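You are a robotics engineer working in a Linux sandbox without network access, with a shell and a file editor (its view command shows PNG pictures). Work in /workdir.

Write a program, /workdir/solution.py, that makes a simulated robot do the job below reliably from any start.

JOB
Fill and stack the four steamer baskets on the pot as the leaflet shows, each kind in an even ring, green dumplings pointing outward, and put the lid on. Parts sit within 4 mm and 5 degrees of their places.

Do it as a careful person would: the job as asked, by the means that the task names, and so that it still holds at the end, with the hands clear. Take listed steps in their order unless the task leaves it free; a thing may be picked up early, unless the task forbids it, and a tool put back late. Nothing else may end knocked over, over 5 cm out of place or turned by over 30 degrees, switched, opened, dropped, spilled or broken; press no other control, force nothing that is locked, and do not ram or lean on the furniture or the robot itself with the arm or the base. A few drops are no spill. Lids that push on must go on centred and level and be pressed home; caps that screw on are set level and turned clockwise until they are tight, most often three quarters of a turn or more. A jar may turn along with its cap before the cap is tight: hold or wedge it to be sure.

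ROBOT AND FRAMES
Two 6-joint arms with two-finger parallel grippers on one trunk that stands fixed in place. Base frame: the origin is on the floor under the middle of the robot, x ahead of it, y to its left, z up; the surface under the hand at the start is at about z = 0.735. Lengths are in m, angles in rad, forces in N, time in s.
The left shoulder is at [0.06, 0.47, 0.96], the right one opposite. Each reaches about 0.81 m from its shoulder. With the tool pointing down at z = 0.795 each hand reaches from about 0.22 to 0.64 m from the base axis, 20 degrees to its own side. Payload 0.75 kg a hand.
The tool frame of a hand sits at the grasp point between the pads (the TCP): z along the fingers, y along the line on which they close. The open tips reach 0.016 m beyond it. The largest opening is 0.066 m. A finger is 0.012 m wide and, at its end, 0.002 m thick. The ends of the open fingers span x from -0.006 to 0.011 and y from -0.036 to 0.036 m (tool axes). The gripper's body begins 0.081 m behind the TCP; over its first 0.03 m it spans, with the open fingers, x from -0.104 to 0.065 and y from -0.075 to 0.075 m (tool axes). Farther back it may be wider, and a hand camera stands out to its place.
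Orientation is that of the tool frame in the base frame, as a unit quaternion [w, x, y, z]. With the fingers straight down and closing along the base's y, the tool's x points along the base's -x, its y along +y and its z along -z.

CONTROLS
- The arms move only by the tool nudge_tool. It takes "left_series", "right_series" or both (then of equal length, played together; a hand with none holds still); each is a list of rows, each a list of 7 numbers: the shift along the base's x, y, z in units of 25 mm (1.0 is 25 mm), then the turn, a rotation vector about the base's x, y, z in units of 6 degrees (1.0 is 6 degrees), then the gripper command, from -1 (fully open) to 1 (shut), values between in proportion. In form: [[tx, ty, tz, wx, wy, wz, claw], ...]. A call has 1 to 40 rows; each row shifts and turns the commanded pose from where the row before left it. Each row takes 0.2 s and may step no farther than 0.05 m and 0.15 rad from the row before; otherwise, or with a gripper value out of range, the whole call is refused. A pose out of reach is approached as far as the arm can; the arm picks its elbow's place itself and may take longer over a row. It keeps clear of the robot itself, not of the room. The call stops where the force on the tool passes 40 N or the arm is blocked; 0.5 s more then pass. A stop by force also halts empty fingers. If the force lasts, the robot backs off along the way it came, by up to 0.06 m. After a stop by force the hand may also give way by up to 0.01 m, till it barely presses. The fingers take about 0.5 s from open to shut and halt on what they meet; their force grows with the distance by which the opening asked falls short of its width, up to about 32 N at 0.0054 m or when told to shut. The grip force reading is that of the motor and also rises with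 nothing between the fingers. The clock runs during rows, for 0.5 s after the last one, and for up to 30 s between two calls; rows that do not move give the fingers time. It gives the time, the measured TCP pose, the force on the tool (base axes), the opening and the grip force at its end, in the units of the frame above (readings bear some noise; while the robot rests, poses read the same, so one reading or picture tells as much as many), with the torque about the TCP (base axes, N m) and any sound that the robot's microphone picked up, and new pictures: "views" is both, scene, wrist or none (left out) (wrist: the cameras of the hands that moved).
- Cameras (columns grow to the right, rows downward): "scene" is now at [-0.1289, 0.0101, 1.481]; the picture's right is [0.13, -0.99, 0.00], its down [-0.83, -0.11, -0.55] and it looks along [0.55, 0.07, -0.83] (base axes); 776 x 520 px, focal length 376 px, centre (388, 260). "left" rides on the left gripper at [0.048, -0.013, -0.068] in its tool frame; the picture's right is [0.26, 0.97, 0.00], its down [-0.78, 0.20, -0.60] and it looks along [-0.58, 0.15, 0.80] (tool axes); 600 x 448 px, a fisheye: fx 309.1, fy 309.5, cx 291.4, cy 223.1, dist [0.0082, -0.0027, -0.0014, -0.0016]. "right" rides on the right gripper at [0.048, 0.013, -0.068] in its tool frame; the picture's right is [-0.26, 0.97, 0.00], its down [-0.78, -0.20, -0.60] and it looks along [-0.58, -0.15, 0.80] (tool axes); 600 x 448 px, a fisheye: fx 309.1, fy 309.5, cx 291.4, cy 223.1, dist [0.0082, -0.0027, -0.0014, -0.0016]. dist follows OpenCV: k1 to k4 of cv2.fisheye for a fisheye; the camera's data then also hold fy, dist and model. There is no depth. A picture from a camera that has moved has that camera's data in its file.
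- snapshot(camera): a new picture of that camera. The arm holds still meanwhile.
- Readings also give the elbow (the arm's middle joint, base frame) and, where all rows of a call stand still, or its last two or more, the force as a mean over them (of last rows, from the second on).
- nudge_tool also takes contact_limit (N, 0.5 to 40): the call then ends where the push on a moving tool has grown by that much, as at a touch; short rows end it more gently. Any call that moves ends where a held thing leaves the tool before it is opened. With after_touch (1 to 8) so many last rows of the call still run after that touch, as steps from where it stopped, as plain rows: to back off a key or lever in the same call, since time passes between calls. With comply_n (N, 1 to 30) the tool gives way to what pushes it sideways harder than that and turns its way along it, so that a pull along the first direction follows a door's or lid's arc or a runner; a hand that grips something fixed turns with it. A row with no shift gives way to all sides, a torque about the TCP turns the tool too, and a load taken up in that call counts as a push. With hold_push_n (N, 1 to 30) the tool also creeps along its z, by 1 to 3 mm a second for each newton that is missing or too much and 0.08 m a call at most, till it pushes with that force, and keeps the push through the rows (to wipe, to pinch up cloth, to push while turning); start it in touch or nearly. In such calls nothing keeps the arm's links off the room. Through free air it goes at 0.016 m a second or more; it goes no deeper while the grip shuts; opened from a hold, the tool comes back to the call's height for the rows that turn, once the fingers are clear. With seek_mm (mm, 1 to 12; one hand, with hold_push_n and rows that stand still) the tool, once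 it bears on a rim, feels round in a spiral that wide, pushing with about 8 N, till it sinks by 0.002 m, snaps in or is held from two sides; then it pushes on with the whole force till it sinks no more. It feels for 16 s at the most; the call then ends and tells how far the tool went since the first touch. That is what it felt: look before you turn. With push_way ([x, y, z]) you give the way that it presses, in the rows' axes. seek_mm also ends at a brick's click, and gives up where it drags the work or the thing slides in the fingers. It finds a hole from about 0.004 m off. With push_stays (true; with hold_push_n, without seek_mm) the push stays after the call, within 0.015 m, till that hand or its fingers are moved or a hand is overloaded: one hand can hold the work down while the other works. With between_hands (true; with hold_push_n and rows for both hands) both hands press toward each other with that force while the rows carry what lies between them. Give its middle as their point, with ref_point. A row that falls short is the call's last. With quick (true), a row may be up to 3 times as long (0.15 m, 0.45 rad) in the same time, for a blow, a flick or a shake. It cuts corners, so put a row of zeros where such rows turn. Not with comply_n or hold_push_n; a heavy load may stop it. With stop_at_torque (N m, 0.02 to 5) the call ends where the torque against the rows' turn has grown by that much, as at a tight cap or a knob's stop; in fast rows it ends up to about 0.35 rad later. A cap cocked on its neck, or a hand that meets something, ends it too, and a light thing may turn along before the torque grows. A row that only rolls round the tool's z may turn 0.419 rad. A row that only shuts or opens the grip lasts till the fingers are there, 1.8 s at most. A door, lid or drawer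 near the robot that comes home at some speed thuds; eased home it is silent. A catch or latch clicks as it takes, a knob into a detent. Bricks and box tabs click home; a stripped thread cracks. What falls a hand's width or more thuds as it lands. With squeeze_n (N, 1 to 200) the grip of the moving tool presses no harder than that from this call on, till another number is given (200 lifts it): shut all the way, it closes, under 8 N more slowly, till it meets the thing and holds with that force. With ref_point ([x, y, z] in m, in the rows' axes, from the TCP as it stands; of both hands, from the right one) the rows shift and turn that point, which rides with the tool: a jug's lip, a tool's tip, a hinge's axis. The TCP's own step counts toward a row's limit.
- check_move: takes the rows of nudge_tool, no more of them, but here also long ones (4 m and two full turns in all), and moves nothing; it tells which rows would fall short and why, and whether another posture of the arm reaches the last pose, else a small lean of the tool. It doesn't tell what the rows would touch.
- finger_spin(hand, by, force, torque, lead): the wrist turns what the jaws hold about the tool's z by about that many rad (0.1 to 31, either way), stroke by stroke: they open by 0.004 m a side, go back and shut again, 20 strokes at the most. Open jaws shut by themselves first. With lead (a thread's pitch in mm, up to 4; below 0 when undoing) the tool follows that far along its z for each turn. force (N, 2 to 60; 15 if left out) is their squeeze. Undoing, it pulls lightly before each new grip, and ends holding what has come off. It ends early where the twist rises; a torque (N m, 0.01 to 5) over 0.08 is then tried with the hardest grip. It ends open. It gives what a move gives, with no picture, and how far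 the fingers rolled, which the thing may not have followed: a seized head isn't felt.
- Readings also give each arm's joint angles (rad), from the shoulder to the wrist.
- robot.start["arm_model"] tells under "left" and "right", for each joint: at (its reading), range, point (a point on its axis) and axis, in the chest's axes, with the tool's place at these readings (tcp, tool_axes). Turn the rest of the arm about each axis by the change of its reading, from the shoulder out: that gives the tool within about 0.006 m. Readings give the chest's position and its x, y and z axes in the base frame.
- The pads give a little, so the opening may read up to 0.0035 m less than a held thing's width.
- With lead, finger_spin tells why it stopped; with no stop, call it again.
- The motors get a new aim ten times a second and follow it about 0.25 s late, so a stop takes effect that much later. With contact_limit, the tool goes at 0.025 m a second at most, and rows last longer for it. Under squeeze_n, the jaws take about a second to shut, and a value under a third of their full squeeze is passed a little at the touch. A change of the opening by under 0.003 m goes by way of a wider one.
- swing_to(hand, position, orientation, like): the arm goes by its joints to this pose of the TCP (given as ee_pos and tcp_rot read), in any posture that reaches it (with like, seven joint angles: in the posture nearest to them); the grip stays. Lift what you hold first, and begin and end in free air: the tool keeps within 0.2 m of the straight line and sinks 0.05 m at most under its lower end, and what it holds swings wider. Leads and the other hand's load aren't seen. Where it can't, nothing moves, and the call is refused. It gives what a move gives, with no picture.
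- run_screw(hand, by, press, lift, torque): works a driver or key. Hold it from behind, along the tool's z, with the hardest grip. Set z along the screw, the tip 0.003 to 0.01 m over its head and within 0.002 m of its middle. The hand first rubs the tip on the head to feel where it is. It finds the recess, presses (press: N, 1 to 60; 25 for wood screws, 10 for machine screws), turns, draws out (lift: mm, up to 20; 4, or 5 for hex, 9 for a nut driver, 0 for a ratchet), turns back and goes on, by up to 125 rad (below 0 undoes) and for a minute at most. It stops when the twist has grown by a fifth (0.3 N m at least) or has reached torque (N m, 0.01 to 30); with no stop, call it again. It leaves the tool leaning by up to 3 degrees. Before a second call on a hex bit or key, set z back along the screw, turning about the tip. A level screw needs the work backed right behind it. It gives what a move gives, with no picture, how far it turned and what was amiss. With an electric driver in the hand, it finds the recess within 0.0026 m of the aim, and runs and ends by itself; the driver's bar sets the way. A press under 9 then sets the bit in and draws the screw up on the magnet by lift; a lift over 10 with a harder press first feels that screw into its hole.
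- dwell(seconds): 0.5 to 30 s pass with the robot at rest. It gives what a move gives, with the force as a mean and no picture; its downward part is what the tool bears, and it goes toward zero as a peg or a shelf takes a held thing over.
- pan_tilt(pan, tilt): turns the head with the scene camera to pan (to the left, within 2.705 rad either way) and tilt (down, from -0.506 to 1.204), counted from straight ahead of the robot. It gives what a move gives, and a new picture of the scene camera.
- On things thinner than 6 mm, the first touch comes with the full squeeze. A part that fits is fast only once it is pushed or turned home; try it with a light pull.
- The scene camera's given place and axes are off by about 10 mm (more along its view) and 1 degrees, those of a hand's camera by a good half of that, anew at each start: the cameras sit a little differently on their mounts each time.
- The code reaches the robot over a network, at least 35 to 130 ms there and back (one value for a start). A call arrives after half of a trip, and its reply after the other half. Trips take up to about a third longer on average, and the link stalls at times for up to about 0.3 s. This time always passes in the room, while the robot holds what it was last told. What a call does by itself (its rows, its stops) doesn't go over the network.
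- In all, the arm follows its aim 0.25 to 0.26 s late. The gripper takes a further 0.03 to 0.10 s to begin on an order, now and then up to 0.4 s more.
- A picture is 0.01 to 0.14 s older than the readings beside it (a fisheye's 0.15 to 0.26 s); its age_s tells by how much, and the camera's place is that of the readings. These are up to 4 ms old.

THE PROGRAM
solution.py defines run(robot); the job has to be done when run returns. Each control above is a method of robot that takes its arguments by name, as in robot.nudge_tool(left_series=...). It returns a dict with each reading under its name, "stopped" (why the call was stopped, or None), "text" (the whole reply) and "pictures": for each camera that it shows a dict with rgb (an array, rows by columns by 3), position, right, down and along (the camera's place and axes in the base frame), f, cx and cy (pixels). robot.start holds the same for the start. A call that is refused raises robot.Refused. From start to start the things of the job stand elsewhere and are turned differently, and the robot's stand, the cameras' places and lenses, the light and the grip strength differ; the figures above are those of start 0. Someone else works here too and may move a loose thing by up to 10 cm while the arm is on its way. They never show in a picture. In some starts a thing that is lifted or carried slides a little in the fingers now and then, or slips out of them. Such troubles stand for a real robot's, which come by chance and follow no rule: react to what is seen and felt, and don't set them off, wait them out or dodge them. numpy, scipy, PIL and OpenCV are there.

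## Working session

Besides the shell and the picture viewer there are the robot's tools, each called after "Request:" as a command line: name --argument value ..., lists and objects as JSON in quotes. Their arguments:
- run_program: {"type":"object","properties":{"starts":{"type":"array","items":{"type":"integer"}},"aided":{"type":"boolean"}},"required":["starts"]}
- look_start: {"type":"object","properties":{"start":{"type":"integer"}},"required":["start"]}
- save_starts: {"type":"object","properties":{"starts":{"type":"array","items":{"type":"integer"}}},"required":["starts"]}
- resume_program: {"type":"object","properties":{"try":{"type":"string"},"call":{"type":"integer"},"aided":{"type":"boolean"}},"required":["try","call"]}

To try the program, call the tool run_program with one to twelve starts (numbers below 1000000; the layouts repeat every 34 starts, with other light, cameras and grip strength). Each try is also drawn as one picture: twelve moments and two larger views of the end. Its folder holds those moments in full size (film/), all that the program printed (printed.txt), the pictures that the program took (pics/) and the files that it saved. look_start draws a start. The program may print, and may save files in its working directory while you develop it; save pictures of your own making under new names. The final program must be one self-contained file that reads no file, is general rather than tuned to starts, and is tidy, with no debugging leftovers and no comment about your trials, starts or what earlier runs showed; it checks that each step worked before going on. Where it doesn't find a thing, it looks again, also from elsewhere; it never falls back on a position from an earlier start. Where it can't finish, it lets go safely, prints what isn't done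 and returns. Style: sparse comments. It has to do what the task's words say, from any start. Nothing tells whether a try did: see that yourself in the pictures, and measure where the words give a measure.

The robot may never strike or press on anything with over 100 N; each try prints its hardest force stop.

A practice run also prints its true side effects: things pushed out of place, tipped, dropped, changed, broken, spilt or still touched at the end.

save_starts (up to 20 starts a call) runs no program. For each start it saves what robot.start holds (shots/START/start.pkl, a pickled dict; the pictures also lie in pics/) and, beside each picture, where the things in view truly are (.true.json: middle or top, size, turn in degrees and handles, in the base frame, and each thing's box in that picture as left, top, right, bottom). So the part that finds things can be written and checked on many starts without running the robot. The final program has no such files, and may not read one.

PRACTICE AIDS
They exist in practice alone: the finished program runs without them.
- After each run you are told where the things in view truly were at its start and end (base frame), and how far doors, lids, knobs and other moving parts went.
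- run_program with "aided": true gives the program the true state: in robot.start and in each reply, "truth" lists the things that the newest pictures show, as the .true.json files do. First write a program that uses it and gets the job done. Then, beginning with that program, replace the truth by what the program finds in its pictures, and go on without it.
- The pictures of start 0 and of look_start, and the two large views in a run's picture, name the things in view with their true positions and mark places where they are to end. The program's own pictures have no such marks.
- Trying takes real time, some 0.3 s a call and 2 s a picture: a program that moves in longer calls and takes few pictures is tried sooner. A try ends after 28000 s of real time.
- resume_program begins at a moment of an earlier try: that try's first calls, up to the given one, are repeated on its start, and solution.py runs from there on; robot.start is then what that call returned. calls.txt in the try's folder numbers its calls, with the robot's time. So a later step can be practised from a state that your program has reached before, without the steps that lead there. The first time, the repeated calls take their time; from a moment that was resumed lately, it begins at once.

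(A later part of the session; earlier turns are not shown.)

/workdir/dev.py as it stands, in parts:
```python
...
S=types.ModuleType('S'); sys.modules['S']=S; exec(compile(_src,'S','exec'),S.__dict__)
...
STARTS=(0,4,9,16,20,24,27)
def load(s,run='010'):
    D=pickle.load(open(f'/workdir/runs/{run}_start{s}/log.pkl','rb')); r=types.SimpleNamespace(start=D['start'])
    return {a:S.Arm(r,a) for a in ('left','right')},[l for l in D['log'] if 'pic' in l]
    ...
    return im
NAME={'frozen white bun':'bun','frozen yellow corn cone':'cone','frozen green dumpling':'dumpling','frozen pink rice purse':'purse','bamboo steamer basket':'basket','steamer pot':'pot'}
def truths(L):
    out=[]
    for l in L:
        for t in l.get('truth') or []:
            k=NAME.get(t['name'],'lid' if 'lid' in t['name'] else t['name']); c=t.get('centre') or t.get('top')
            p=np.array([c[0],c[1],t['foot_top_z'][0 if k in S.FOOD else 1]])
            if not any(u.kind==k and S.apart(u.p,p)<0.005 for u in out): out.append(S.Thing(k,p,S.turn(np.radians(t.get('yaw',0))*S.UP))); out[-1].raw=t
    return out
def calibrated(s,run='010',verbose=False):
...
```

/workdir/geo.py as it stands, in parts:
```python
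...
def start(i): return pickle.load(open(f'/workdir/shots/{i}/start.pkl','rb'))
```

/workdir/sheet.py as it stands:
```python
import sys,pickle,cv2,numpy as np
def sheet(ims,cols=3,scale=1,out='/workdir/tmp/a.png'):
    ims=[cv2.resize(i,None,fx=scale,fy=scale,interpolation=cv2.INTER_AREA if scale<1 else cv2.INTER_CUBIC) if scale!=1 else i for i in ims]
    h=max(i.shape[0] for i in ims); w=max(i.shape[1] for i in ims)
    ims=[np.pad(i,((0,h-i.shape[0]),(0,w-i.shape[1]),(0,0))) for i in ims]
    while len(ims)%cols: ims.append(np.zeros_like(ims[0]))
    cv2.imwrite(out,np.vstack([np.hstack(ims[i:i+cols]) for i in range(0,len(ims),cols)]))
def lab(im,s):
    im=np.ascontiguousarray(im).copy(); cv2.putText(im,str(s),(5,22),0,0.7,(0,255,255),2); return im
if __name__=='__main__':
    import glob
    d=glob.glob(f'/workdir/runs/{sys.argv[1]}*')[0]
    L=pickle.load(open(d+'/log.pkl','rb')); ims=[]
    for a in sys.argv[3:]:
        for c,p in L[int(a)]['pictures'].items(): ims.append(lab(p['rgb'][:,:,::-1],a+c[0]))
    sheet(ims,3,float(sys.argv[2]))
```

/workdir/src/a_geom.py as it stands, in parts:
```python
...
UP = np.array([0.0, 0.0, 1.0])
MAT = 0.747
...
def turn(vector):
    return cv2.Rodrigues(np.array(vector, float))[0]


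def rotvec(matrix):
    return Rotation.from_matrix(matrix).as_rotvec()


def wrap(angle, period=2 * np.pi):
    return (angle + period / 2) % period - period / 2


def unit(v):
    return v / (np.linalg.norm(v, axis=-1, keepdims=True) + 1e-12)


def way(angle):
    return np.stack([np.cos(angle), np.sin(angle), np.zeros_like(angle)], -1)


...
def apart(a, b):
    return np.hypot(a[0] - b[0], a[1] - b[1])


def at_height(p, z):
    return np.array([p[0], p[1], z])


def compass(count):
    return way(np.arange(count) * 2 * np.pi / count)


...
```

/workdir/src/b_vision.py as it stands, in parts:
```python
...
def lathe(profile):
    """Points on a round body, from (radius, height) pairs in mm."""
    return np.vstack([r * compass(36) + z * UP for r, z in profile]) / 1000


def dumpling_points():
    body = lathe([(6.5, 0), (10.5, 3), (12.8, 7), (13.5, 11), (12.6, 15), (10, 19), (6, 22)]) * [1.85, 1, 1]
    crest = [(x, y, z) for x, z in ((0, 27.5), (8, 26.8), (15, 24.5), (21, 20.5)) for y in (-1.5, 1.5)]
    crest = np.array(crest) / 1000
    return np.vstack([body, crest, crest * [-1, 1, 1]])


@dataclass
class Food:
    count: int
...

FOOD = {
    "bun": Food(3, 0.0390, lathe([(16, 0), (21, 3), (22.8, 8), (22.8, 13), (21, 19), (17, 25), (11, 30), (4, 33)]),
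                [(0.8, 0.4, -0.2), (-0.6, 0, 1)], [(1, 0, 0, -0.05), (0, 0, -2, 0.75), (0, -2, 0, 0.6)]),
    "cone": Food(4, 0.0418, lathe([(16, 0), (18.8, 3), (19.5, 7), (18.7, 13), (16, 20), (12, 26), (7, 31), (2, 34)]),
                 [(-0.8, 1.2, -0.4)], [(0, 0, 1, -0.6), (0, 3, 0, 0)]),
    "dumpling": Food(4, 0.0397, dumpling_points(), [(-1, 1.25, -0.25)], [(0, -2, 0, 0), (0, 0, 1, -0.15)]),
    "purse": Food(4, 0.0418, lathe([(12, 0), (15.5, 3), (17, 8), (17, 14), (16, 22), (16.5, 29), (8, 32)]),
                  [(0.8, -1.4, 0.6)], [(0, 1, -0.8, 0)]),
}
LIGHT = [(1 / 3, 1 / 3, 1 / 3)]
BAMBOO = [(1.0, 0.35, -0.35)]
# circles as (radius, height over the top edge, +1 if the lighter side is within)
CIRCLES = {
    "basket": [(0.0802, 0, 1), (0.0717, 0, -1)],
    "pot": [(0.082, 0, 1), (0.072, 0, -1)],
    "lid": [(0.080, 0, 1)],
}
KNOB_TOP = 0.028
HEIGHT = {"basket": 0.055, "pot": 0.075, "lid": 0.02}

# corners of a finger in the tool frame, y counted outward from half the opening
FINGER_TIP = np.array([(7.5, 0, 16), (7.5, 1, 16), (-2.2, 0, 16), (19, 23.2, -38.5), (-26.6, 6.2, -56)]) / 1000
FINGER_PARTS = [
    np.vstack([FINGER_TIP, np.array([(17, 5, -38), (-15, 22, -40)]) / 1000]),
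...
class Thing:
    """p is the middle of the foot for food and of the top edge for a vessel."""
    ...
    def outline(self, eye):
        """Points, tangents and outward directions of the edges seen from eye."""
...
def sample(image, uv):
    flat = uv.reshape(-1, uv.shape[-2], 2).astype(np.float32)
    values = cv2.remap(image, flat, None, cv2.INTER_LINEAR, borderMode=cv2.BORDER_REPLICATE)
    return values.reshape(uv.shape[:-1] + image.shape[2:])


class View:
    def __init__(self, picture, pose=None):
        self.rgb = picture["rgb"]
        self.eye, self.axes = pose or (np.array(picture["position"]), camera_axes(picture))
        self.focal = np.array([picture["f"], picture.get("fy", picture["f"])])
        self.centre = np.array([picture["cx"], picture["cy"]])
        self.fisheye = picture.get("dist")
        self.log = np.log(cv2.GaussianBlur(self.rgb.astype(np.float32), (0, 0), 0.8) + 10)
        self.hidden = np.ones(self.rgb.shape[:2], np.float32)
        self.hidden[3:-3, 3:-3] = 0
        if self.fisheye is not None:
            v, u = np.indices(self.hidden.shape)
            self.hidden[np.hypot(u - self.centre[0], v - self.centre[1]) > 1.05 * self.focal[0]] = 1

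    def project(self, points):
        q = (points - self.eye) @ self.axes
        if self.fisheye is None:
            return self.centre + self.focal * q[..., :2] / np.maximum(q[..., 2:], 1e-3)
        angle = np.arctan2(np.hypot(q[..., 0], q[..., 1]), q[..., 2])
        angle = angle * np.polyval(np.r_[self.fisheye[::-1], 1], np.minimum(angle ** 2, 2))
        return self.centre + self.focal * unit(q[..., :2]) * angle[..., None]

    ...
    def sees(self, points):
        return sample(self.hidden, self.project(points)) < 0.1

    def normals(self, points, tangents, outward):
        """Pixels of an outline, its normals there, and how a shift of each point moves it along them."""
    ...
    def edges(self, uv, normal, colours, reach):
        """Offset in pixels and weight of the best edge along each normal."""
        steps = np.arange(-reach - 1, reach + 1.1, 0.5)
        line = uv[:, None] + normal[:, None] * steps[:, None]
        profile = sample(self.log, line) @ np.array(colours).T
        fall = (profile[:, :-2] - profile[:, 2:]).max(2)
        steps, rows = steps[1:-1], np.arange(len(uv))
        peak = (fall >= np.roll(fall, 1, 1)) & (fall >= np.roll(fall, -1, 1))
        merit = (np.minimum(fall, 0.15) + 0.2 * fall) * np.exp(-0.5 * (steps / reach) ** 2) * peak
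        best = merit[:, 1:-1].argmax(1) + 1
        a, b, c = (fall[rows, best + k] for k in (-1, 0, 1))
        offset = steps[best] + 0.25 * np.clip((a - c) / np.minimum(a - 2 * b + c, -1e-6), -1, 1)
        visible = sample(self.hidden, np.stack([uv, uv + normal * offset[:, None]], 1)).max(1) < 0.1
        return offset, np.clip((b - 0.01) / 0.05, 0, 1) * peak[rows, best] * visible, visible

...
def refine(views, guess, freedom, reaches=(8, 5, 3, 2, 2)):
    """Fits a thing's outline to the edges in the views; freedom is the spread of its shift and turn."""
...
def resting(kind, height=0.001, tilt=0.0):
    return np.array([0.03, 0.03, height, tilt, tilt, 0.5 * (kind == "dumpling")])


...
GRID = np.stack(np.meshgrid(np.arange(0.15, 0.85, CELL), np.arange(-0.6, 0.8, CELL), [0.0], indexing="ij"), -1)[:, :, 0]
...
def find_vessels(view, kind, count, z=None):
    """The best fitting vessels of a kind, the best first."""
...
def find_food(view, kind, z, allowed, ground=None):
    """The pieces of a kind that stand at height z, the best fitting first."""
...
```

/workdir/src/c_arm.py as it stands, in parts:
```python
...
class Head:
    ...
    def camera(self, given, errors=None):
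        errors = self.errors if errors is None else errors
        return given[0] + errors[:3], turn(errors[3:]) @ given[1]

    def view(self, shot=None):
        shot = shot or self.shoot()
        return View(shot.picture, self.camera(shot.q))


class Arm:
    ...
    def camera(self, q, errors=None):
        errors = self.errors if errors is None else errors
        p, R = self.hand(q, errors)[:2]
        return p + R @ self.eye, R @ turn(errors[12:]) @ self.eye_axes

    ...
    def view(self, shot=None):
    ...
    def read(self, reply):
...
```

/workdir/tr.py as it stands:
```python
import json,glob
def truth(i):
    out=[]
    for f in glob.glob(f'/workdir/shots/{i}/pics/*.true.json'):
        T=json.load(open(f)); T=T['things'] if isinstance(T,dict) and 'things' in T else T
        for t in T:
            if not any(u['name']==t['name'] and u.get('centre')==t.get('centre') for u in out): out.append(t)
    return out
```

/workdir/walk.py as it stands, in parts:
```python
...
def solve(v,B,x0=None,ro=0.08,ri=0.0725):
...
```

View /workdir/tmp/a.png

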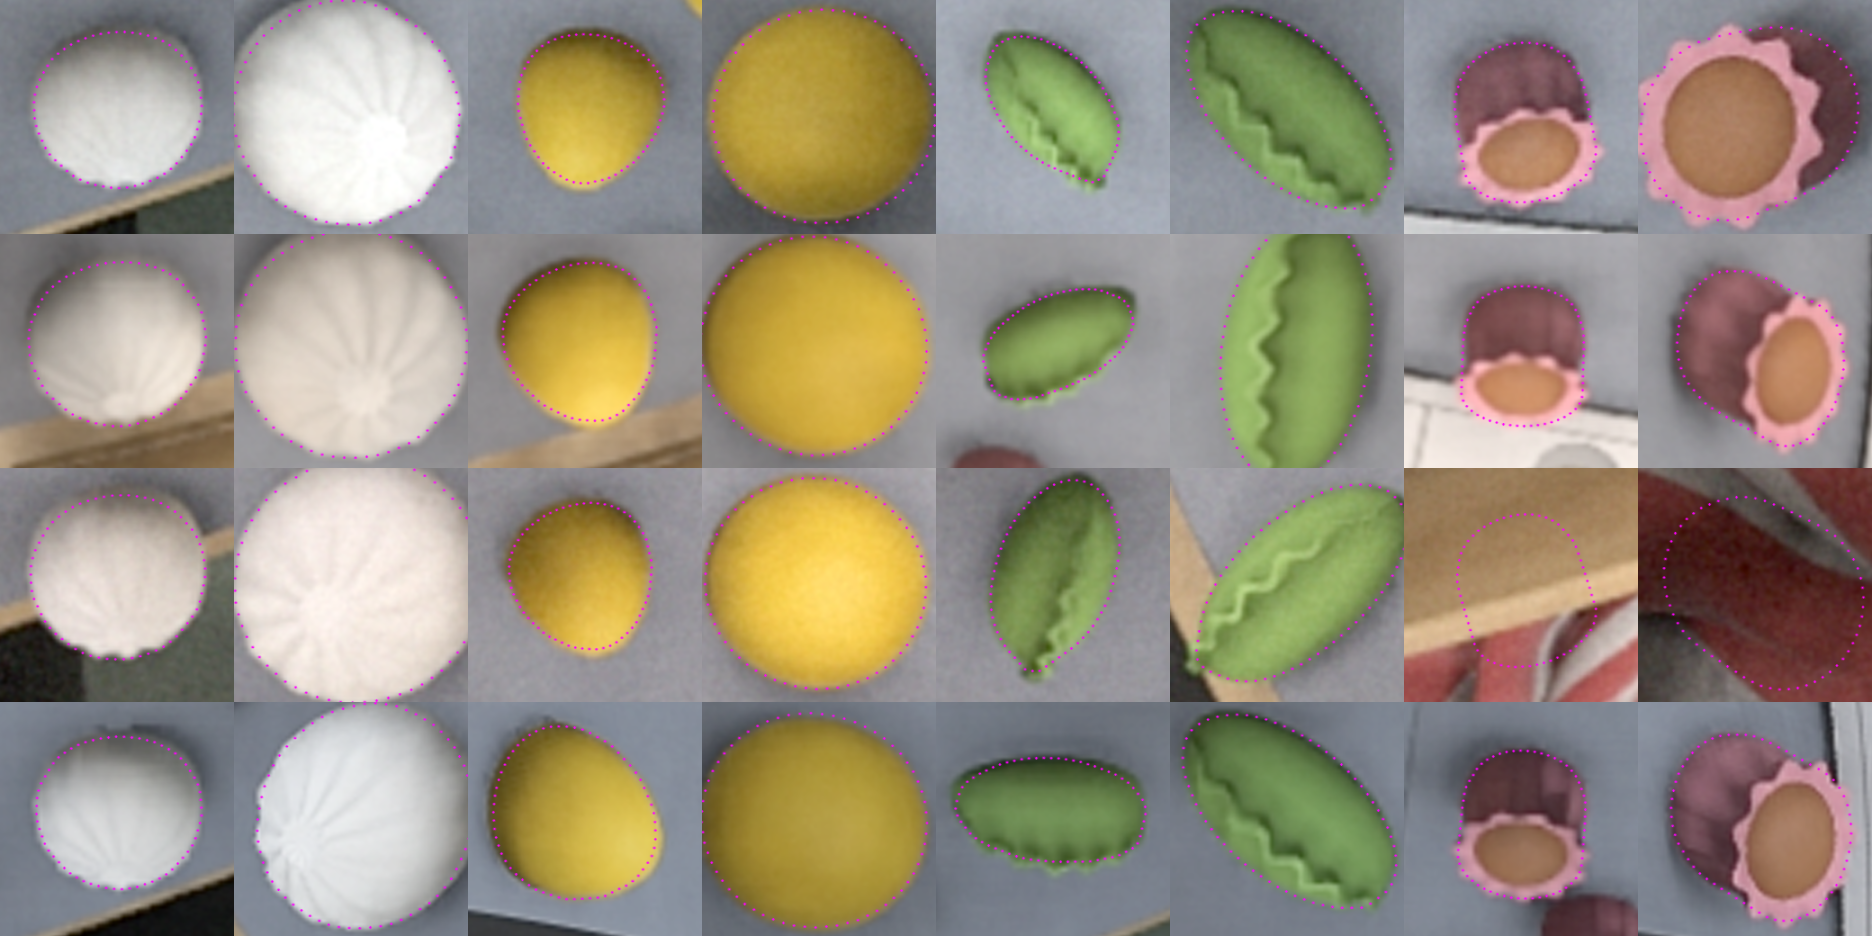

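```bash
cd /workdir; cat > sh1.py <<'E'
from dev import *
import scipy.linalg as sl
# shape parameters
Z={'bun':[0,3,8,13,19,25,30,33],'cone':[0,2,6,12,19,26,31,34],'purse':[0,3,8,14,22]}
par={'bun':[16,21,22.8,22.8,21,17,11,4],'cone':[17,19,19.3,18.5,16,12,7,2],'purse':[12,15.5,16.5,16.5,15.5,16.8,29,8,31],
     'dumpling':[7,10.5,12.8,13.5,12.6,10,6, 1.85*7,19.4,23.7,25,23.3,18.5,11, 27.5,26.8,24.5,20.5,21]}
par={k:np.array(v,float) for k,v in par.items()}; par0={k:v.copy() for k,v in par.items()}
def pts(k,a):
    if k=='purse': return lathe(list(zip(a[:5],Z[k]))+[(a[5],a[6]),(a[7],a[8])])
    if k=='dumpling':
        b=np.vstack([compass(36)*[l,w,1]+z*UP for w,l,z in zip(a[:7],a[7:14],(0,3,7,11,15,19,22))])
        c=np.array([(x*sg,y,z) for x,z in zip((0,8,15,a[18]),a[14:18]) for y in(-1.5,1.5) for sg in (1,-1)]); return np.vstack([b,c])/1000
    return lathe(list(zip(a,Z[k])))
D=[]
for s in STARTS:
    A,H,shots,marks,P=calibrated(s); T=truths(P); pot=[t for t in T if t.kind=='pot'][0]
    marks=[m for m in marks if m.kind!='basket' and m.p[1]>pot.p[1]-0.45]
    d=np.mean([m.p-t.p for m in marks for t in T if t.kind==m.kind and apart(t.p,m.p)<0.03],0)
    marks+=[Thing('bun',t.p+d) for t in T if t.kind=='bun']; arm=A['right']; sh=[x for x in shots if x.source is arm]; V=[arm.view(x) for x in sh]
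    marks=[refine(V,Thing(m.kind,at_height(m.p,MAT),m.R),resting(m.kind,1e-5)).thing for m in marks]
    D.append((arm,sh,V,marks))
keys=list(par); ofs=dict(zip(keys,np.r_[0,np.cumsum([len(par[k])+1 for k in keys])])); NS=sum(len(par[k])+1 for k in keys); bias={k:0. for k in keys}
for it in range(6):
    for k in keys: S.FOOD[k].points=pts(k,par[k])
    Hs=np.zeros((NS,NS)); gs=np.zeros(NS); back=[]; rms={k:[] for k in keys}
    for arm,sh,V,marks in D:
        n=15+3*len(marks); Hh=np.zeros((n+NS,n+NS)); g=np.zeros(n+NS)
        for x,v in zip(sh,V):
            v.eye,v.axes=arm.camera(x.q); dc=[]
            for j in range(15):
                e=arm.errors.copy(); e[j]+=1e-5; p,R=arm.camera(x.q,e); dc.append(np.r_[p-v.eye,rotvec(R@v.axes.T)]/1e-5)
            dc=np.array(dc).T
            for i,m in enumerate(marks):
                if np.linalg.norm(m.p-v.eye)>0.36: continue
                pt,t,o=m.outline(v.eye); uv,nr,gn=v.normals(pt,t,o); off,w,vis=v.edges(uv,nr,m.colours,3)
                if vis.mean()<0.5 or (w*(abs(off)<1.5)).sum()<0.6*vis.sum(): continue
                off=off-bias[m.kind]; w=w/(1+(off/0.7)**2)**2; rms[m.kind]+=list(off[w>0.1])
                J=np.zeros((len(pt),n+NS)); J[:,:15]=-np.c_[gn,np.cross(pt-v.eye,gn)]@dc
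                J[:,15+3*i:18+3*i]=np.c_[gn[:,:2],np.cross(pt-m.p,gn)[:,2]*(m.kind=='dumpling')]
                base=S.FOOD[m.kind].points; sup=((base@m.R.T)@gn.T); soft=np.exp((sup-sup.max(0))/np.linalg.norm(gn,axis=1)/0.00015); soft/=soft.sum(0)
                for j in range(len(par[m.kind])):
                    a=par[m.kind].copy(); a[j]+=0.01; J[:,n+ofs[m.kind]+j]=((((pts(m.kind,a)-base)/0.01)@m.R.T@gn.T)*soft).sum(0)
                J[:,n+ofs[m.kind]+len(par[m.kind])]=1
                Hh+=(J.T*w)@J; g+=(J.T*w)@off
        Hh[:15,:15]+=np.diag(1/arm.DOUBT**2); g[:15]-=arm.errors/arm.DOUBT**2; Hh[15:n,15:n]+=np.eye(n-15)*10
        K=np.linalg.solve(Hh[:n,:n],np.c_[Hh[:n,n:],g[:n]]); Hs+=Hh[n:,n:]-Hh[n:,:n]@K[:,:-1]; gs+=g[n:]-Hh[n:,:n]@K[:,-1]; back.append(K)
    pr=np.concatenate([np.r_[par[k]-par0[k],bias[k]] for k in keys]); W=np.ones(NS)*3.0
    W[ofs['cone']+7]=W[ofs['bun']+7]=W[ofs['dumpling']+14]=300
    ds=np.linalg.solve(Hs+np.diag(W),gs-W*pr)
    for k in keys: par[k]+=ds[ofs[k]:ofs[k]+len(par[k])]; bias[k]+=ds[ofs[k]+len(par[k])]
    for (arm,sh,V,marks),K in zip(D,back):
        d=K[:,-1]-K[:,:-1]@ds; arm.errors=arm.errors+d[:15]
        for i,m in enumerate(marks): m.p=m.p+np.r_[d[15+3*i:17+3*i],0]; m.R=turn(d[17+3*i]*UP)@m.R
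    print({k:round(float(np.std(v)),2) for k,v in rms.items()})
for k in keys: print(k,par[k].round(1).tolist(),round(bias[k],2))
for arm,*_ in D: print((arm.errors[6:12]*1000).round(1))
E
python3 sh1.py
```

```text
{'bun': 0.5, 'cone': 0.53, 'purse': 0.5, 'dumpling': 0.51}
{'bun': 0.47, 'cone': 0.41, 'purse': 0.46, 'dumpling': 0.48}
{'bun': 0.43, 'cone': 0.34, 'purse': 0.45, 'dumpling': 0.45}
{'bun': 0.42, 'cone': 0.33, 'purse': 0.46, 'dumpling': 0.43}
{'bun': 0.42, 'cone': 0.31, 'purse': 0.46, 'dumpling': 0.42}
{'bun': 0.42, 'cone': 0.31, 'purse': 0.46, 'dumpling': 0.41}
bun [16.0, 20.9, 22.5, 22.7, 21.8, 18.6, 12.0, 4.0] 0.15
cone [16.5, 18.5, 19.5, 18.9, 16.8, 13.7, 10.1, 2.0] -1.21
purse [11.8, 16.0, 17.0, 16.5, 15.5, 17.6, 30.1, 8.0, 31.0] -0.46
dumpling [7.0, 12.3, 13.6, 13.1, 11.3, 9.1, 6.0, 12.9, 23.4, 25.5, 24.0, 21.9, 18.3, 11.0, 27.5, 26.7, 24.5, 19.9, 20.6] -0.29
[ 0.  -0.   1.5  1.2 -0.  -1.4]
[-0.   0.   5.5  0.1  0.6 -0.1]
[-0.   0.   1.5  0.9  0.3 -0.6]
[ 0.  -0.   3.1  0.   0.6  0.5]
[-0.   0.   2.8  0.4  0.5  0. ]
[0.  0.  2.4 1.  0.3 1.3]
[-0.   0.   2.   0.3  0.6 -2. ]
```

```bash
cd /workdir; python3 - <<'E'
s=open('src/b_vision.py').read()
s=s.replace('''        self.log = np.log(cv2.GaussianBlur(self.rgb.astype(np.float32), (0, 0), 0.8) + 10)
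''','''        self.smooth = cv2.GaussianBlur(self.rgb.astype(np.float32), (0, 0), 0.8) + 10
        self.log = np.log(self.smooth)
''')
s=s.replace('''        profile = sample(self.log, line) @ np.array(colours).T
''','''        profile = sample(self.smooth, line)
        profile = profile / profile.mean(1, keepdims=True) @ np.array(colours).T
''')
open('src/b_vision.py','w').write(s)
E
python3 sh1.py | tail -13; python3 f2.py | tail -5
```

```text
{'bun': 0.4, 'cone': 0.36, 'purse': 0.43, 'dumpling': 0.44}
{'bun': 0.39, 'cone': 0.36, 'purse': 0.43, 'dumpling': 0.43}
bun [16.0, 21.4, 22.6, 22.7, 21.7, 18.3, 11.7, 4.0] -0.15
cone [17.0, 18.9, 19.4, 18.8, 16.6, 13.2, 9.5, 2.0] -0.52
purse [11.9, 16.1, 17.1, 16.5, 15.5, 17.1, 29.3, 8.0, 31.0] -0.12
dumpling [7.0, 12.8, 13.6, 12.8, 10.8, 8.5, 6.1, 12.9, 23.8, 25.5, 23.5, 21.7, 18.2, 11.0, 27.5, 27.6, 24.6, 19.9, 20.6] -0.0
[ 0.  -0.   1.2  1.   0.1 -0.7]
[ 0.   0.   3.4  0.6  0.3 -0.2]
[-0.   0.   0.2  1.   0.4 -0.1]
[-0.  -0.   2.6  0.1  0.7  1.1]
[-0.  -0.   2.6  0.3  0.6  0.8]
[ 0.  -0.   1.5  0.9  0.2  1.7]
[ 0.  -0.   1.4  0.   0.6 -1.5]
24 left [-11.8   5.5   0.7] [ 0.07 -0.4  -0.3 ] 1.0 0.16
24 right [-1.   1.7 -5. ] [-0.11 -0.56 -0.07] 1.0 0.18
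27 left [-13.    0.8  14. ] [0.14 0.12 0.17] 1.0 0.16
27 right [-6.6  2.8 -0.5] [-0.24  0.29  0.31] 1.0 0.14
[[7.5, -0.4, 16.0], [7.5, 1.1, 16.0], [-2.3, -0.5, 16.0], [18.7, 23.8, -38.5], [-27.2, 6.2, -56.0]]
```

```bash
cd /workdir; python3 - <<'E'
s=open('src/b_vision.py').read()
a=s.index('def dumpling_points'); b=s.index('@dataclass\nclass Food')
s=s[:a]+'''def dumpling_points():
    layers = [(13, 7, 0), (23.8, 12.8, 3), (25.3, 13.6, 7), (23.5, 12.8, 11), (21.7, 10.8, 15), (18.2, 8.5, 19)]
    body = [compass(36) * [length, width, 0] + z * UP for length, width, z in layers]
    crest = [(x * end, y, z) for x, z in ((8, 27.5), (15, 24.6), (20.6, 19.9)) for y in (-1.5, 1.5) for end in (-1, 1)]
    return np.vstack(body + crest) / 1000


'''+s[b:]
a=s.index('FOOD = {'); b=s.index('LIGHT = ')
s=s[:a]+'''FOOD = {
    "bun": Food(3, 0.0390,
                lathe([(16, 0), (21.3, 3), (22.6, 8), (22.6, 13), (21.6, 19), (18.2, 25), (11.6, 30), (4, 33)]),
                [(0.8, 0.4, -0.2), (-0.6, 0, 1)], [(1, 0, 0, -0.05), (0, 0, -2, 0.75), (0, -2, 0, 0.6)]),
    "cone": Food(4, 0.0418,
                 lathe([(16.8, 0), (18.7, 2), (19.2, 6), (18.6, 12), (16.4, 19), (13, 26), (9.2, 31), (2, 34)]),
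                 [(-0.8, 1.2, -0.4)], [(0, 0, 1, -0.6), (0, 3, 0, 0)]),
    "dumpling": Food(4, 0.0397, dumpling_points(), [(-1, 1.25, -0.25)], [(0, -2, 0, 0), (0, 0, 1, -0.15)]),
    "purse": Food(4, 0.0418, lathe([(12, 0), (16.1, 3), (17.1, 8), (16.5, 14), (15.5, 22), (17.1, 29.3), (8, 31)]),
                  [(0.8, -1.4, 0.6)], [(0, 1, -0.8, 0)]),
}
'''+s[b:]
s=s.replace("[(7.5, 0, 16), (7.5, 1, 16), (-2.2, 0, 16), (19, 23.2, -38.5), (-26.6, 6.2, -56)]","[(7.5, -.4, 16), (7.5, 1.1, 16), (-2.3, -.5, 16), (18.7, 23.8, -38.5), (-27.2, 6.2, -56)]")
open('src/b_vision.py','w').write(s)
E
python3 sheet.py 005_start0 1.0 109 110 111 112 113 114 115 116 107
```

```text
(no output)
```

View /workdir/tmp/a.png

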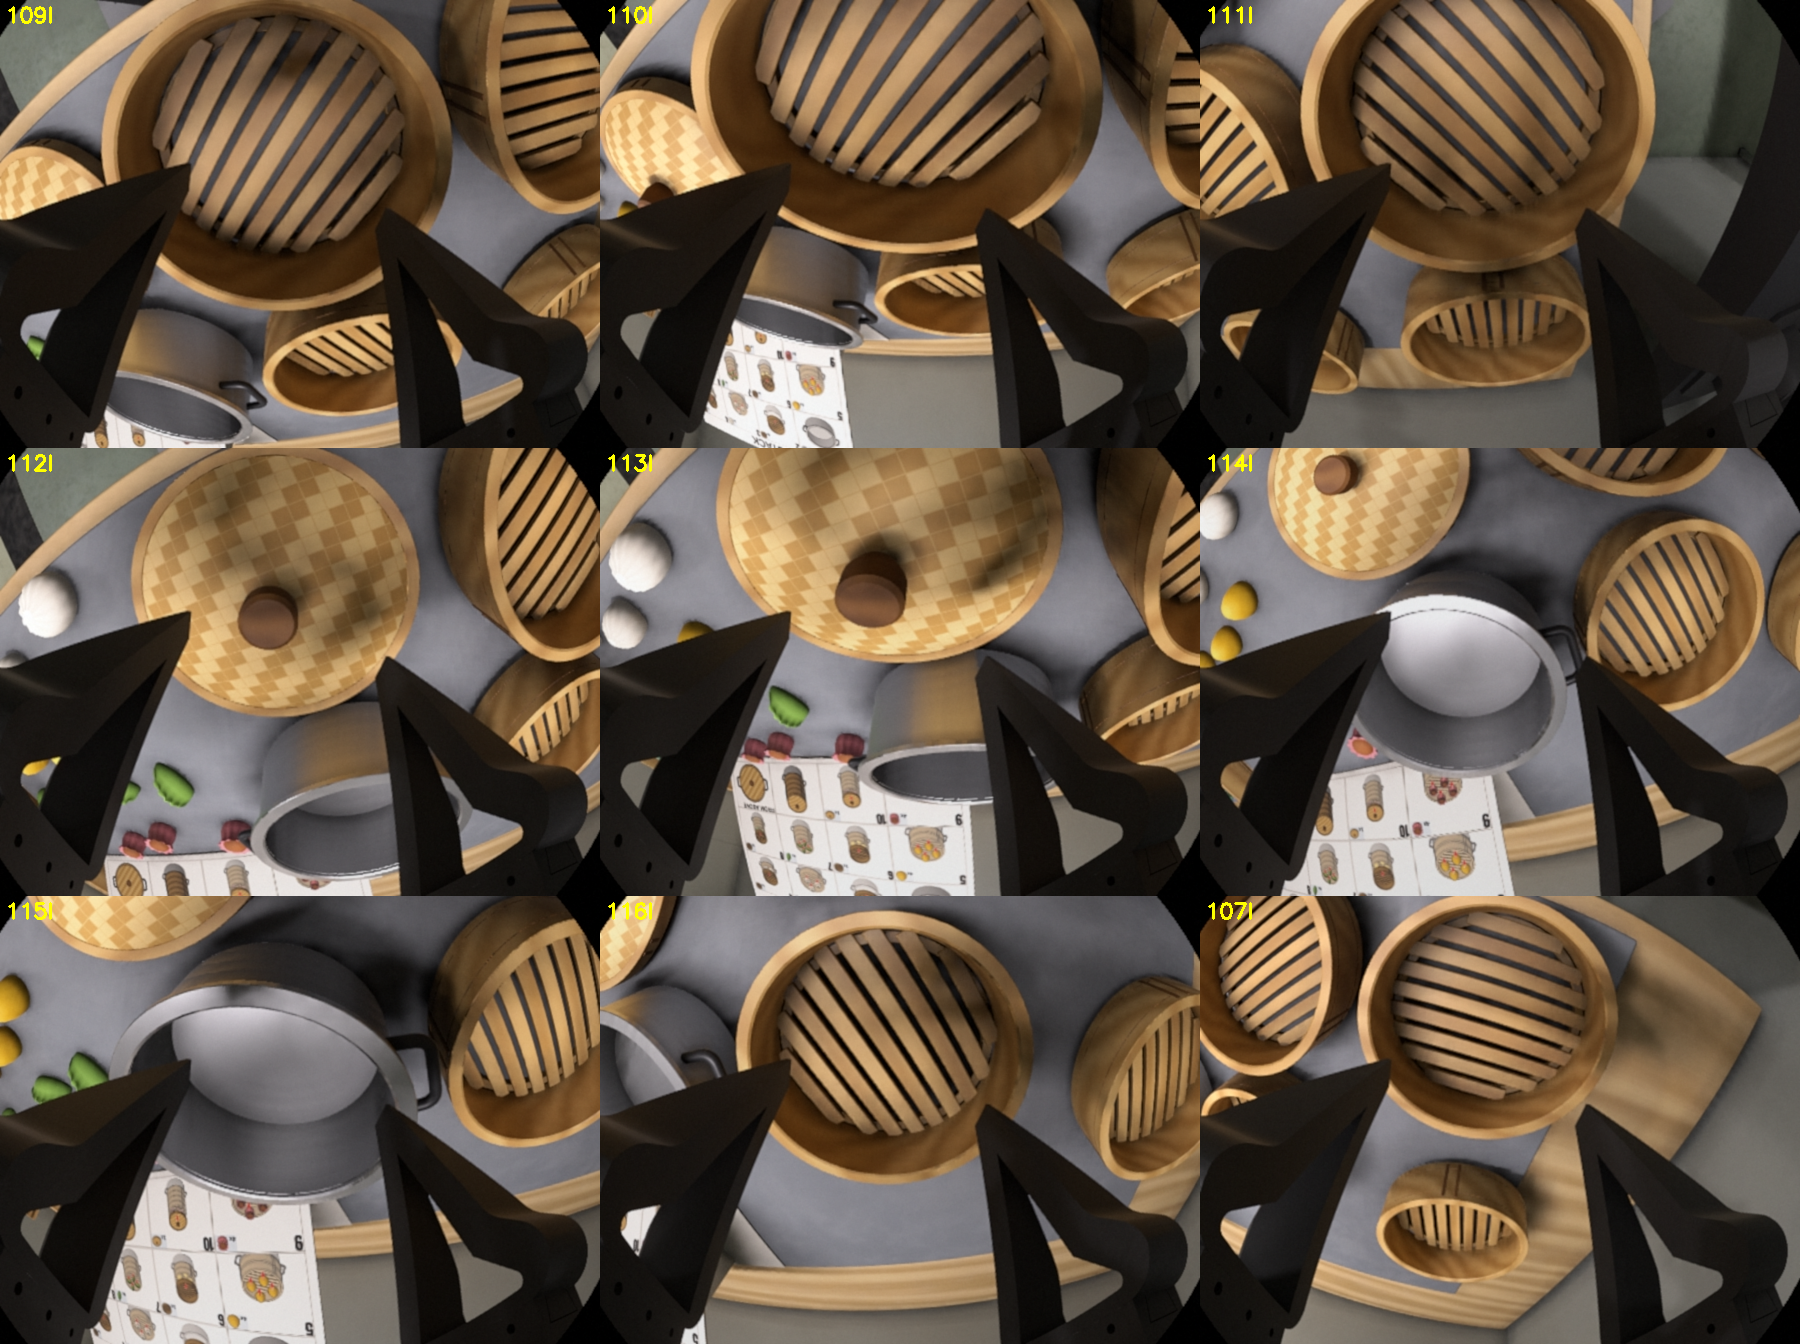

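```bash
cd /workdir; cat > sh2.py <<'E'
from dev import *
def circ(V,p,r,sign,col,reaches=(4,3,2,2),fixr=False,maxd=0.42):
    x=np.r_[p,r]; out=compass(120)
    for reach in reaches:
        Js,os,ws=[],[],[]
        for v in V:
            if np.linalg.norm(v.eye-p)>maxd: continue
            pt=x[:3]+x[3]*out; uv,n,g=v.normals(pt,np.cross(UP,out),sign*out); o,w,vis=v.edges(uv,n,col,reach)
            Js.append(np.c_[g,(g*out).sum(1)]); os.append(o); ws.append(w/(1+(o/reach*2)**2)**2)
        J,o,w=np.vstack(Js),np.concatenate(os),np.concatenate(ws)
        x=x+np.linalg.solve((J.T*w)@J+np.eye(4)*1e4,(J.T*w)@o)
    return x,int((w>0.5).sum())
ims=[]
for s in STARTS:
    A,H,shots,marks,P=calibrated(s); V=[x.source.view(x) for x in shots if x.source is A['left']]; VV=[x.source.view(x) for x in shots[1:]]; v=H.view(shots[0])
    b=min([m for m in marks if m.kind=='basket' and m.tilt<0.05],key=lambda m:apart(m.p,(0.4,0.3)))
    f=lambda x:'z%.1f r%.1f n%d |'%((x[0][2]-MAT)*1000,x[0][3]*1000,x[1])
    print(s,f(circ(V,b.p,0.080,1,BAMBOO)),f(circ(V,b.p,0.072,-1,BAMBOO)),end=' ')
    lid=find_vessels(v,'lid',1)[0]; pot=find_vessels(v,'pot',1)[0]
    l=circ(VV,at_height(lid.p,MAT+0.02),0.080,1,BAMBOO,(8,6,4,3,2,2)); print('lid',f(l),end=' ')
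    print('knob',f(circ(VV,at_height(l[0][:3],l[0][2]+0.028),0.013,-1,[(0,1,0)],(8,6,4,3,2,2))),end=' ')
    print('pot',f(circ(VV,pot.p,0.082,1,LIGHT)),f(circ(VV,pot.p,0.072,-1,LIGHT)))
    # floor height: where two views of the slats agree best
    t=np.arange(-0.04,0.04,0.0005); G=np.stack(np.meshgrid(t,t,[0.]),-1)[:,:,0]; zs=np.arange(0.0,0.025,0.0005); sc=[]
    for z in zs:
        I=[]
        for w in V:
            pts=G+at_height(b.p,MAT+z)
            if apart(w.eye,b.p)<0.6*(w.eye[2]-b.p[2]) and w.sees(pts).mean()>0.95:
                i=sample(w.log,w.project(pts))@np.array(BAMBOO[0]); i=i.astype(np.float32); i-=cv2.GaussianBlur(i,(0,0),8); I.append(i/i.std())
        sc.append(np.mean(I,0).var())
    print('   floor',len(I),zs[np.argmax(sc)],round(max(sc),2))
    if s in (0,20):
        t=np.arange(-0.115,0.115,0.0006); G=np.stack(np.meshgrid(t,t,[0.]),-1)[:,:,0]
        for c,w in ((b.p,V[-1]),(l[0][:3],V[-1]),(pot.p,V[-1])): ims.append(sample(w.rgb,w.project(G+c))[:,:,::-1])
sheet(ims,3)
E
python3 sh2.py
```

```text
0 z55.6 r79.9 n502 | z54.4 r72.0 n482 | lid z22.5 r80.0 n250 | knob z50.5 r13.0 n0 | pot z74.5 r81.7 n70 | z74.6 r72.4 n127 |
   floor 1 0.006500000000000001 1.0
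4 z55.8 r80.0 n522 | z54.7 r72.0 n496 | lid z22.7 r80.0 n157 | knob z30.4 r16.7 n41 | pot z74.8 r81.6 n105 | z75.5 r72.5 n143 |
   floor 2 0.0125 1.0
9 z55.4 r80.0 n495 | z54.3 r72.0 n487 | lid z21.6 r80.1 n265 | knob z53.1 r14.0 n138 | pot z74.9 r81.9 n102 | z73.2 r73.1 n100 |
   floor 3 0.0115 0.95
16 z55.3 r80.0 n459 | z54.4 r72.2 n466 | lid z21.1 r80.3 n162 | knob z49.1 r13.0 n0 | pot z75.3 r82.0 n76 | z74.2 r72.4 n140 |
   floor 1 0.009000000000000001 1.0
20 z55.8 r80.0 n555 | z54.8 r72.1 n502 | lid z23.5 r80.3 n250 | knob z55.7 r14.1 n110 | pot z76.0 r82.3 n111 | z75.9 r73.2 n132 |
   floor 3 0.0125 0.99
24 z55.8 r80.0 n331 | z54.8 r72.1 n325 | lid z22.7 r80.1 n154 | knob z50.7 r13.0 n0 | pot z74.9 r81.8 n82 | z75.0 r72.5 n159 |
   floor 1 0.006500000000000001 1.0
27 z55.4 r80.0 n503 | z54.2 r72.1 n469 | lid z21.4 r80.3 n319 | knob z53.8 r13.9 n164 | pot z75.7 r81.8 n139 | z75.2 r73.1 n135 |
   floor 3 0.012 0.99
```

View /workdir/tmp/a.png

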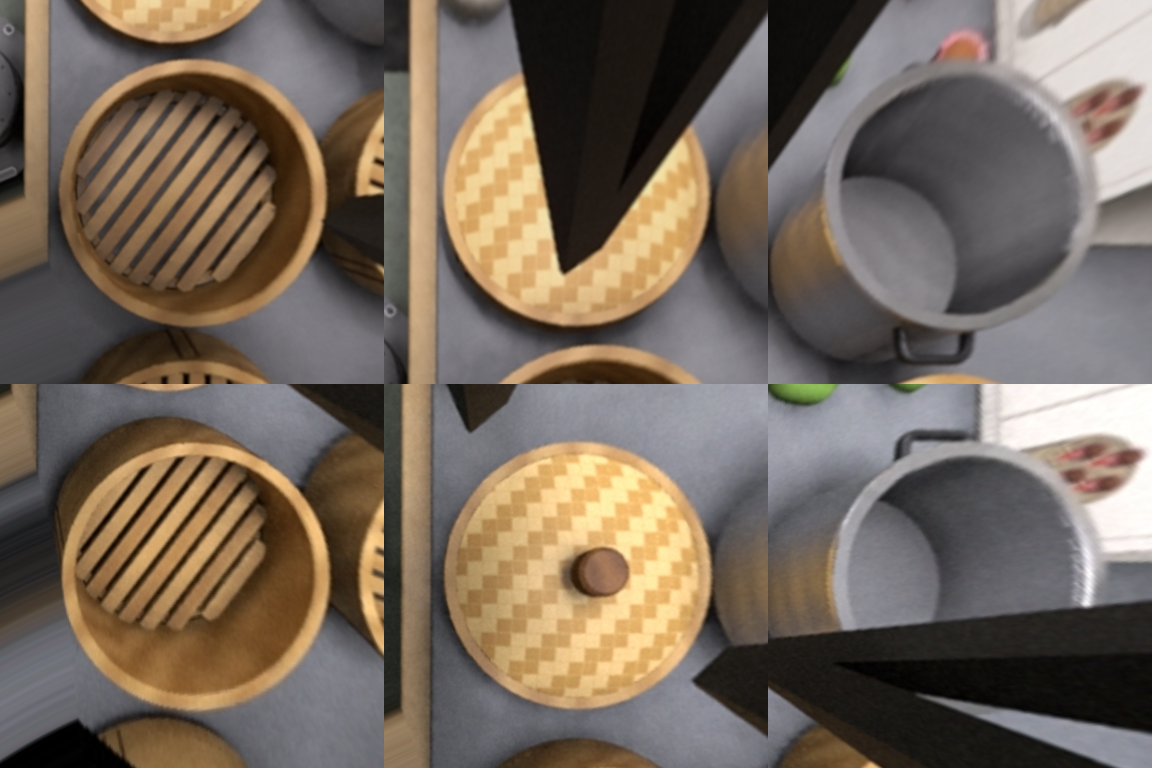

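```bash
cd /workdir; python3 - <<'E'
s=open('src/b_vision.py').read()
a=s.index('CIRCLES = {'); b=s.index('# corners of a finger')
s=s[:a]+'''CIRCLES = {
    "basket": [(0.0800, 0.0005, 1), (0.0720, -0.0005, -1)],
    "pot": [(0.0818, 0, 1), (0.0726, 0, -1)],
    "lid": [(0.0801, 0, 1)],
}
HEIGHT = {"basket": 0.055, "pot": 0.075, "lid": 0.022}
KNOB_TOP = 0.031
FLOOR = 0.043  # below a basket's rim
FOOT = 0.005  # how far a basket sinks into the one below

'''+s[b:]
open('src/b_vision.py','w').write(s)
E
cat > s3.py <<'E'
from dev import *
from geo import start
from tr import truth
L={}
for s in range(34):
    T=truths([dict(truth=truth(s))]); st=start(s); v=View(st['pictures']['scene'])
    pot=[t for t in T if t.kind=='pot'][0]
    al=(GRID[...,0]>pot.p[0]-0.28)&(GRID[...,0]<pot.p[0]+0.13)&(GRID[...,1]>pot.p[1]-0.45)&(GRID[...,1]<pot.p[1]-0.06)
    f=[x.thing for k in ('cone','dumpling') for x in find_food(v,k,MAT,al)]
    d=np.mean([m.p-t.p for m in f for t in T if t.kind==m.kind and apart(t.p,m.p)<0.04],0)
    pu=[Thing('purse',at_height(x.thing.p-d,MAT)) for x in find_food(v,'purse',MAT,al)][:4]
    T=[t for t in T if t.kind!='purse']+pu; L[s]=[(t.kind,t.p,t.R) for t in T]
    print(s,pot.p[:2],' '.join(k[0]+':'+','.join('%d'%(100*x) for x in sorted(apart(t.p,(0.06,-0.47)) for t in T if t.kind==k)) for k in FOOD),'ymin %.3f'%min(t.p[1]-pot.p[1] for t in T),'xmax %.3f'%max(t.p[0]-pot.p[0] for t in T if t.kind in FOOD))
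pickle.dump(L,open('tmp/layouts.pkl','wb'))
A,_=load(0); print(A['right'].limits.T, A['left'].limits.T)
E
python3 s3.py
```

```text
0 [0.542 0.025] b:29,37,42 c:37,40,44,46 d:26,43,50,55 p:49,56,57,63 ymin -0.408 xmax 0.050
1 [0.542 0.125] b:36,42,51 c:40,45,50,58 d:33,48,54,62 p:52,58,60,70 ymin -0.415 xmax 0.066
2 [0.542 0.125] b:39,44,51 c:40,45,50,56 d:57,57,64,68 p:30,50,55,62 ymin -0.417 xmax 0.052
3 [0.542 0.125] b:33,39,45 c:40,45,50,58 d:52,54,60,68 p:52,55,61 ymin -0.426 xmax 0.059
4 [0.594 0.078] b:37,40,51 c:43,43,47,51 d:51,55,58,65 p:63,63,69,69 ymin -0.409 xmax 0.082
5 [0.542 0.025] b:30,37,41 c:37,40,44,53 d:29,46,49,56 p:45,51,57,60 ymin -0.414 xmax 0.054
6 [0.592 0.075] b:37,43,50 c:43,46,51,56 d:52,53,57,67 p:38,58,61,64 ymin -0.416 xmax 0.042
7 [0.542 0.125] b:32,43,50 c:40,45,50 d:48,51,58,63 p:53,55,58,67 ymin -0.400 xmax 0.037
8 [0.542 0.125] b:38,42,51 c:40,45,50,55 d:31,46,52,61 p:56,59,66,67 ymin -0.400 xmax 0.063
9 [0.542 0.125] b:39,43,49 c:40,45,50,55 d:30,50,57,63 p:53,55,60,69 ymin -0.415 xmax 0.065
10 [0.542 0.075] b:31,40,47 c:38,42,47,55 d:49,53,56,59 p:32,44,58,65 ymin -0.420 xmax 0.059
11 [0.542 0.075] b:30,37,45 c:38,42,47,52 d:42,46,55,60 p:53,56,60,60 ymin -0.421 xmax 0.045
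12 [0.542 0.025] b:28,35,43 c:37,40,44,50 d:46,47,50,55 p:54,56,61,64 ymin -0.417 xmax 0.068
13 [0.542 0.125] b:37,46,53 c:40,45,50,56 d:31,51,56,62 p:59,59,63,66 ymin -0.400 xmax 0.071
14 [0.542 0.125] b:33,39,49 c:40,45,50,56 d:48,52,57,61 p:53,62,65 ymin -0.424 xmax 0.057
15 [0.542 0.025] b:30,35,43 c:37,40,44,50 d:45,47,50,56 p:54,57,57,65 ymin -0.400 xmax 0.076
16 [0.542 0.025] b:33,37,42 c:37,40,44,46 d:29,46,53,55 p:50,56,57,61 ymin -0.424 xmax 0.050
17 [0.541 0.121] b:36,44,53 c:40,44,50,56 d:34,47,52,61 p:54,61,64,67 ymin -0.400 xmax 0.057
18 [0.542 0.125] b:30,46,51 c:40,45,50,56 d:48,51,56,61 p:55,58,62,67 ymin -0.426 xmax 0.035
19 [0.542 0.025] b:28,37,43 c:37,40,44,49 d:25,44,47,57 p:48,53,53,59 ymin -0.414 xmax 0.048
20 [0.592 0.175] b:37,46,58 c:47,52,57,63 d:48,58,68,73 p:53,64,72 ymin -0.429 xmax 0.068
21 [0.543 0.028] b:30,35,41 c:37,40,44,49 d:27,43,51,55 p:49,52,57,62 ymin -0.428 xmax 0.036
22 [0.542 0.025] b:29,35,54 c:37,40,41,44 d:28,44,44,55 p:49,50,57,60 ymin -0.438 xmax 0.060
23 [0.542 0.075] b:30,43,48 c:38,42,47,52 d:47,51,56,58 p:55,57,60,65 ymin -0.400 xmax 0.054
24 [0.541 0.033] b:33,38,46 c:37,40,44,49 d:25,48,51,55 p:54,56,59,61 ymin -0.420 xmax 0.074
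25 [0.542 0.025] b:29,34,43 c:37,40,44,49 d:45,47,50,58 p:52,54,55,63 ymin -0.424 xmax 0.056
26 [0.539 0.059] b:31,34,39 c:37,41,45,51 d:46,48,57,61 p:52,53,55,63 ymin -0.400 xmax 0.072
27 [0.541 0.145] b:40,46,51 c:41,46,51,57 d:36,51,57,61 p:52,59,63,68 ymin -0.413 xmax 0.066
28 [0.544 0.03 ] b:26,33,37 c:37,40,44,49 d:42,47,47,49 p:53,58,58,63 ymin -0.416 xmax 0.063
29 [0.542 0.125] b:34,48,51 c:40,45,50,56 d:32,45,51,63 p:39,57,62,67 ymin -0.421 xmax 0.065
30 [0.542 0.026] b:30,34,42 c:37,40,44,47 d:26,49,50,57 p:43,52,60,61 ymin -0.410 xmax 0.054
31 [0.542 0.075] b:35,41,45 c:38,42,47,55 d:30,49,49,57 p:47,57,63,65 ymin -0.406 xmax 0.075
32 [0.542 0.125] b:39,42,51 c:40,45,50,63 d:51,55,57,58 p:34,44,51 ymin -0.429 xmax 0.069
33 [0.542 0.125] b:34,43,49 c:40,45,50,59 d:48,51,56,63 p:58,58,60,68 ymin -0.413 xmax 0.068
[[-3.0543 -1.8151  0.0349 -3.0543 -1.8326 -3.0543]
 [ 3.0543  1.2217  3.1067  3.0543  2.1991  3.0543]] [[-3.0543 -1.8151  0.0349 -3.0543 -1.8326 -3.0543]
 [ 3.0543  1.2217  3.1067  3.0543  2.1991  3.0543]]
```

```bash
cd /workdir; cat > sh3.py <<'E'
from dev import *
ims=[]
for s in (0,20):
    A,H,shots,marks,P=calibrated(s); V=[x.source.view(x) for x in shots if x.source is A['left']]; T=truths(P); v=H.view(shots[0])
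    for b in [m for m in marks if m.kind=='basket']:
        t=min(T,key=lambda t:apart(t.p,b.p)); ang=t.yaw+np.radians(np.arange(0,360,0.5)); zs=np.arange(0,-0.055,-0.001)
        G=b.p+0.08*way(ang)[None]+zs[:,None,None]*UP; best=np.zeros(G.shape[:2]); im=np.zeros(G.shape,np.uint8)
        for w in V+[v]:
            d=w.eye-G; q=(unit(d)*way(ang)).sum(2)/np.linalg.norm(d,axis=2)*w.sees(G); m=q>best; im[m]=sample(w.rgb,w.project(G))[m]; best=np.maximum(best,q)
        tt=np.arange(-0.04,0.04,0.001); F=np.stack(np.meshgrid(tt,tt,[0.],indexing='ij'),-1)[:,:,0]+b.p-0.043*UP; w=min(V,key=lambda w:apart(w.eye,b.p))
        g=np.stack(np.gradient(sample(w.log,w.project(F))[...,0]),-1)*w.sees(F)[...,None]; a=np.angle(((g[...,0]+1j*g[...,1])**2).sum())/2+np.pi/2
        print(s,round(np.degrees(t.yaw)),'slats',round(np.degrees(wrap(a-t.yaw,np.pi)),1)); ims.append(cv2.resize((255*(im[:,:,::-1]/255)**0.6).astype(np.uint8),None,fx=2,fy=1.5))
    pot=find_vessels(v,'pot',1)[0]; VV=[x.source.view(x) for x in shots[1:]]; pot=refine([w for w in VV if apart(w.eye,pot.p)<0.33],pot,resting('pot')).thing
    def U(r,hw): return np.vstack([np.c_[np.full(12,r),np.linspace(-hw+.004,hw-.004,12),np.zeros(12)]]+[np.c_[np.linspace(0.084,r-.004,5),np.full(5,sg*hw),np.zeros(5)] for sg in (1,-1)])
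    res=[]
    for dz in np.arange(0.005,0.03,0.001):
        for r in np.arange(0.092,0.1,0.001):
            for hw in np.arange(0.016,0.026,0.001):
                pts=np.vstack([U(r,hw)@turn(y*UP).T for y in (np.pi/2,-np.pi/2)])+pot.p-dz*UP
                val=np.concatenate([sample(w.log,w.project(pts)).mean(1)[w.sees(pts)&(apart(w.eye,pot.p)<0.33)&(((pts-pot.p)[:,:2]@(w.eye-pot.p)[:2])>0)] for w in VV])
                res.append((val.mean(),dz,r,hw))
    print(np.array(sorted(res)[:3]))
sheet(ims,1)
E
python3 sh3.py
```

```text
0 -53 slats 0.6
0 21 slats 1.4
0 -166 slats 2.0
0 -90 slats 0.2
[[3.9788 0.018  0.094  0.021 ]
 [3.9824 0.017  0.095  0.021 ]
 [3.9944 0.018  0.094  0.022 ]]
20 21 slats 1.7
20 -89 slats -1.0
20 4 slats 86.0
[[4.0683 0.021  0.093  0.021 ]
 [4.0719 0.022  0.093  0.021 ]
 [4.0737 0.02   0.094  0.021 ]]
```

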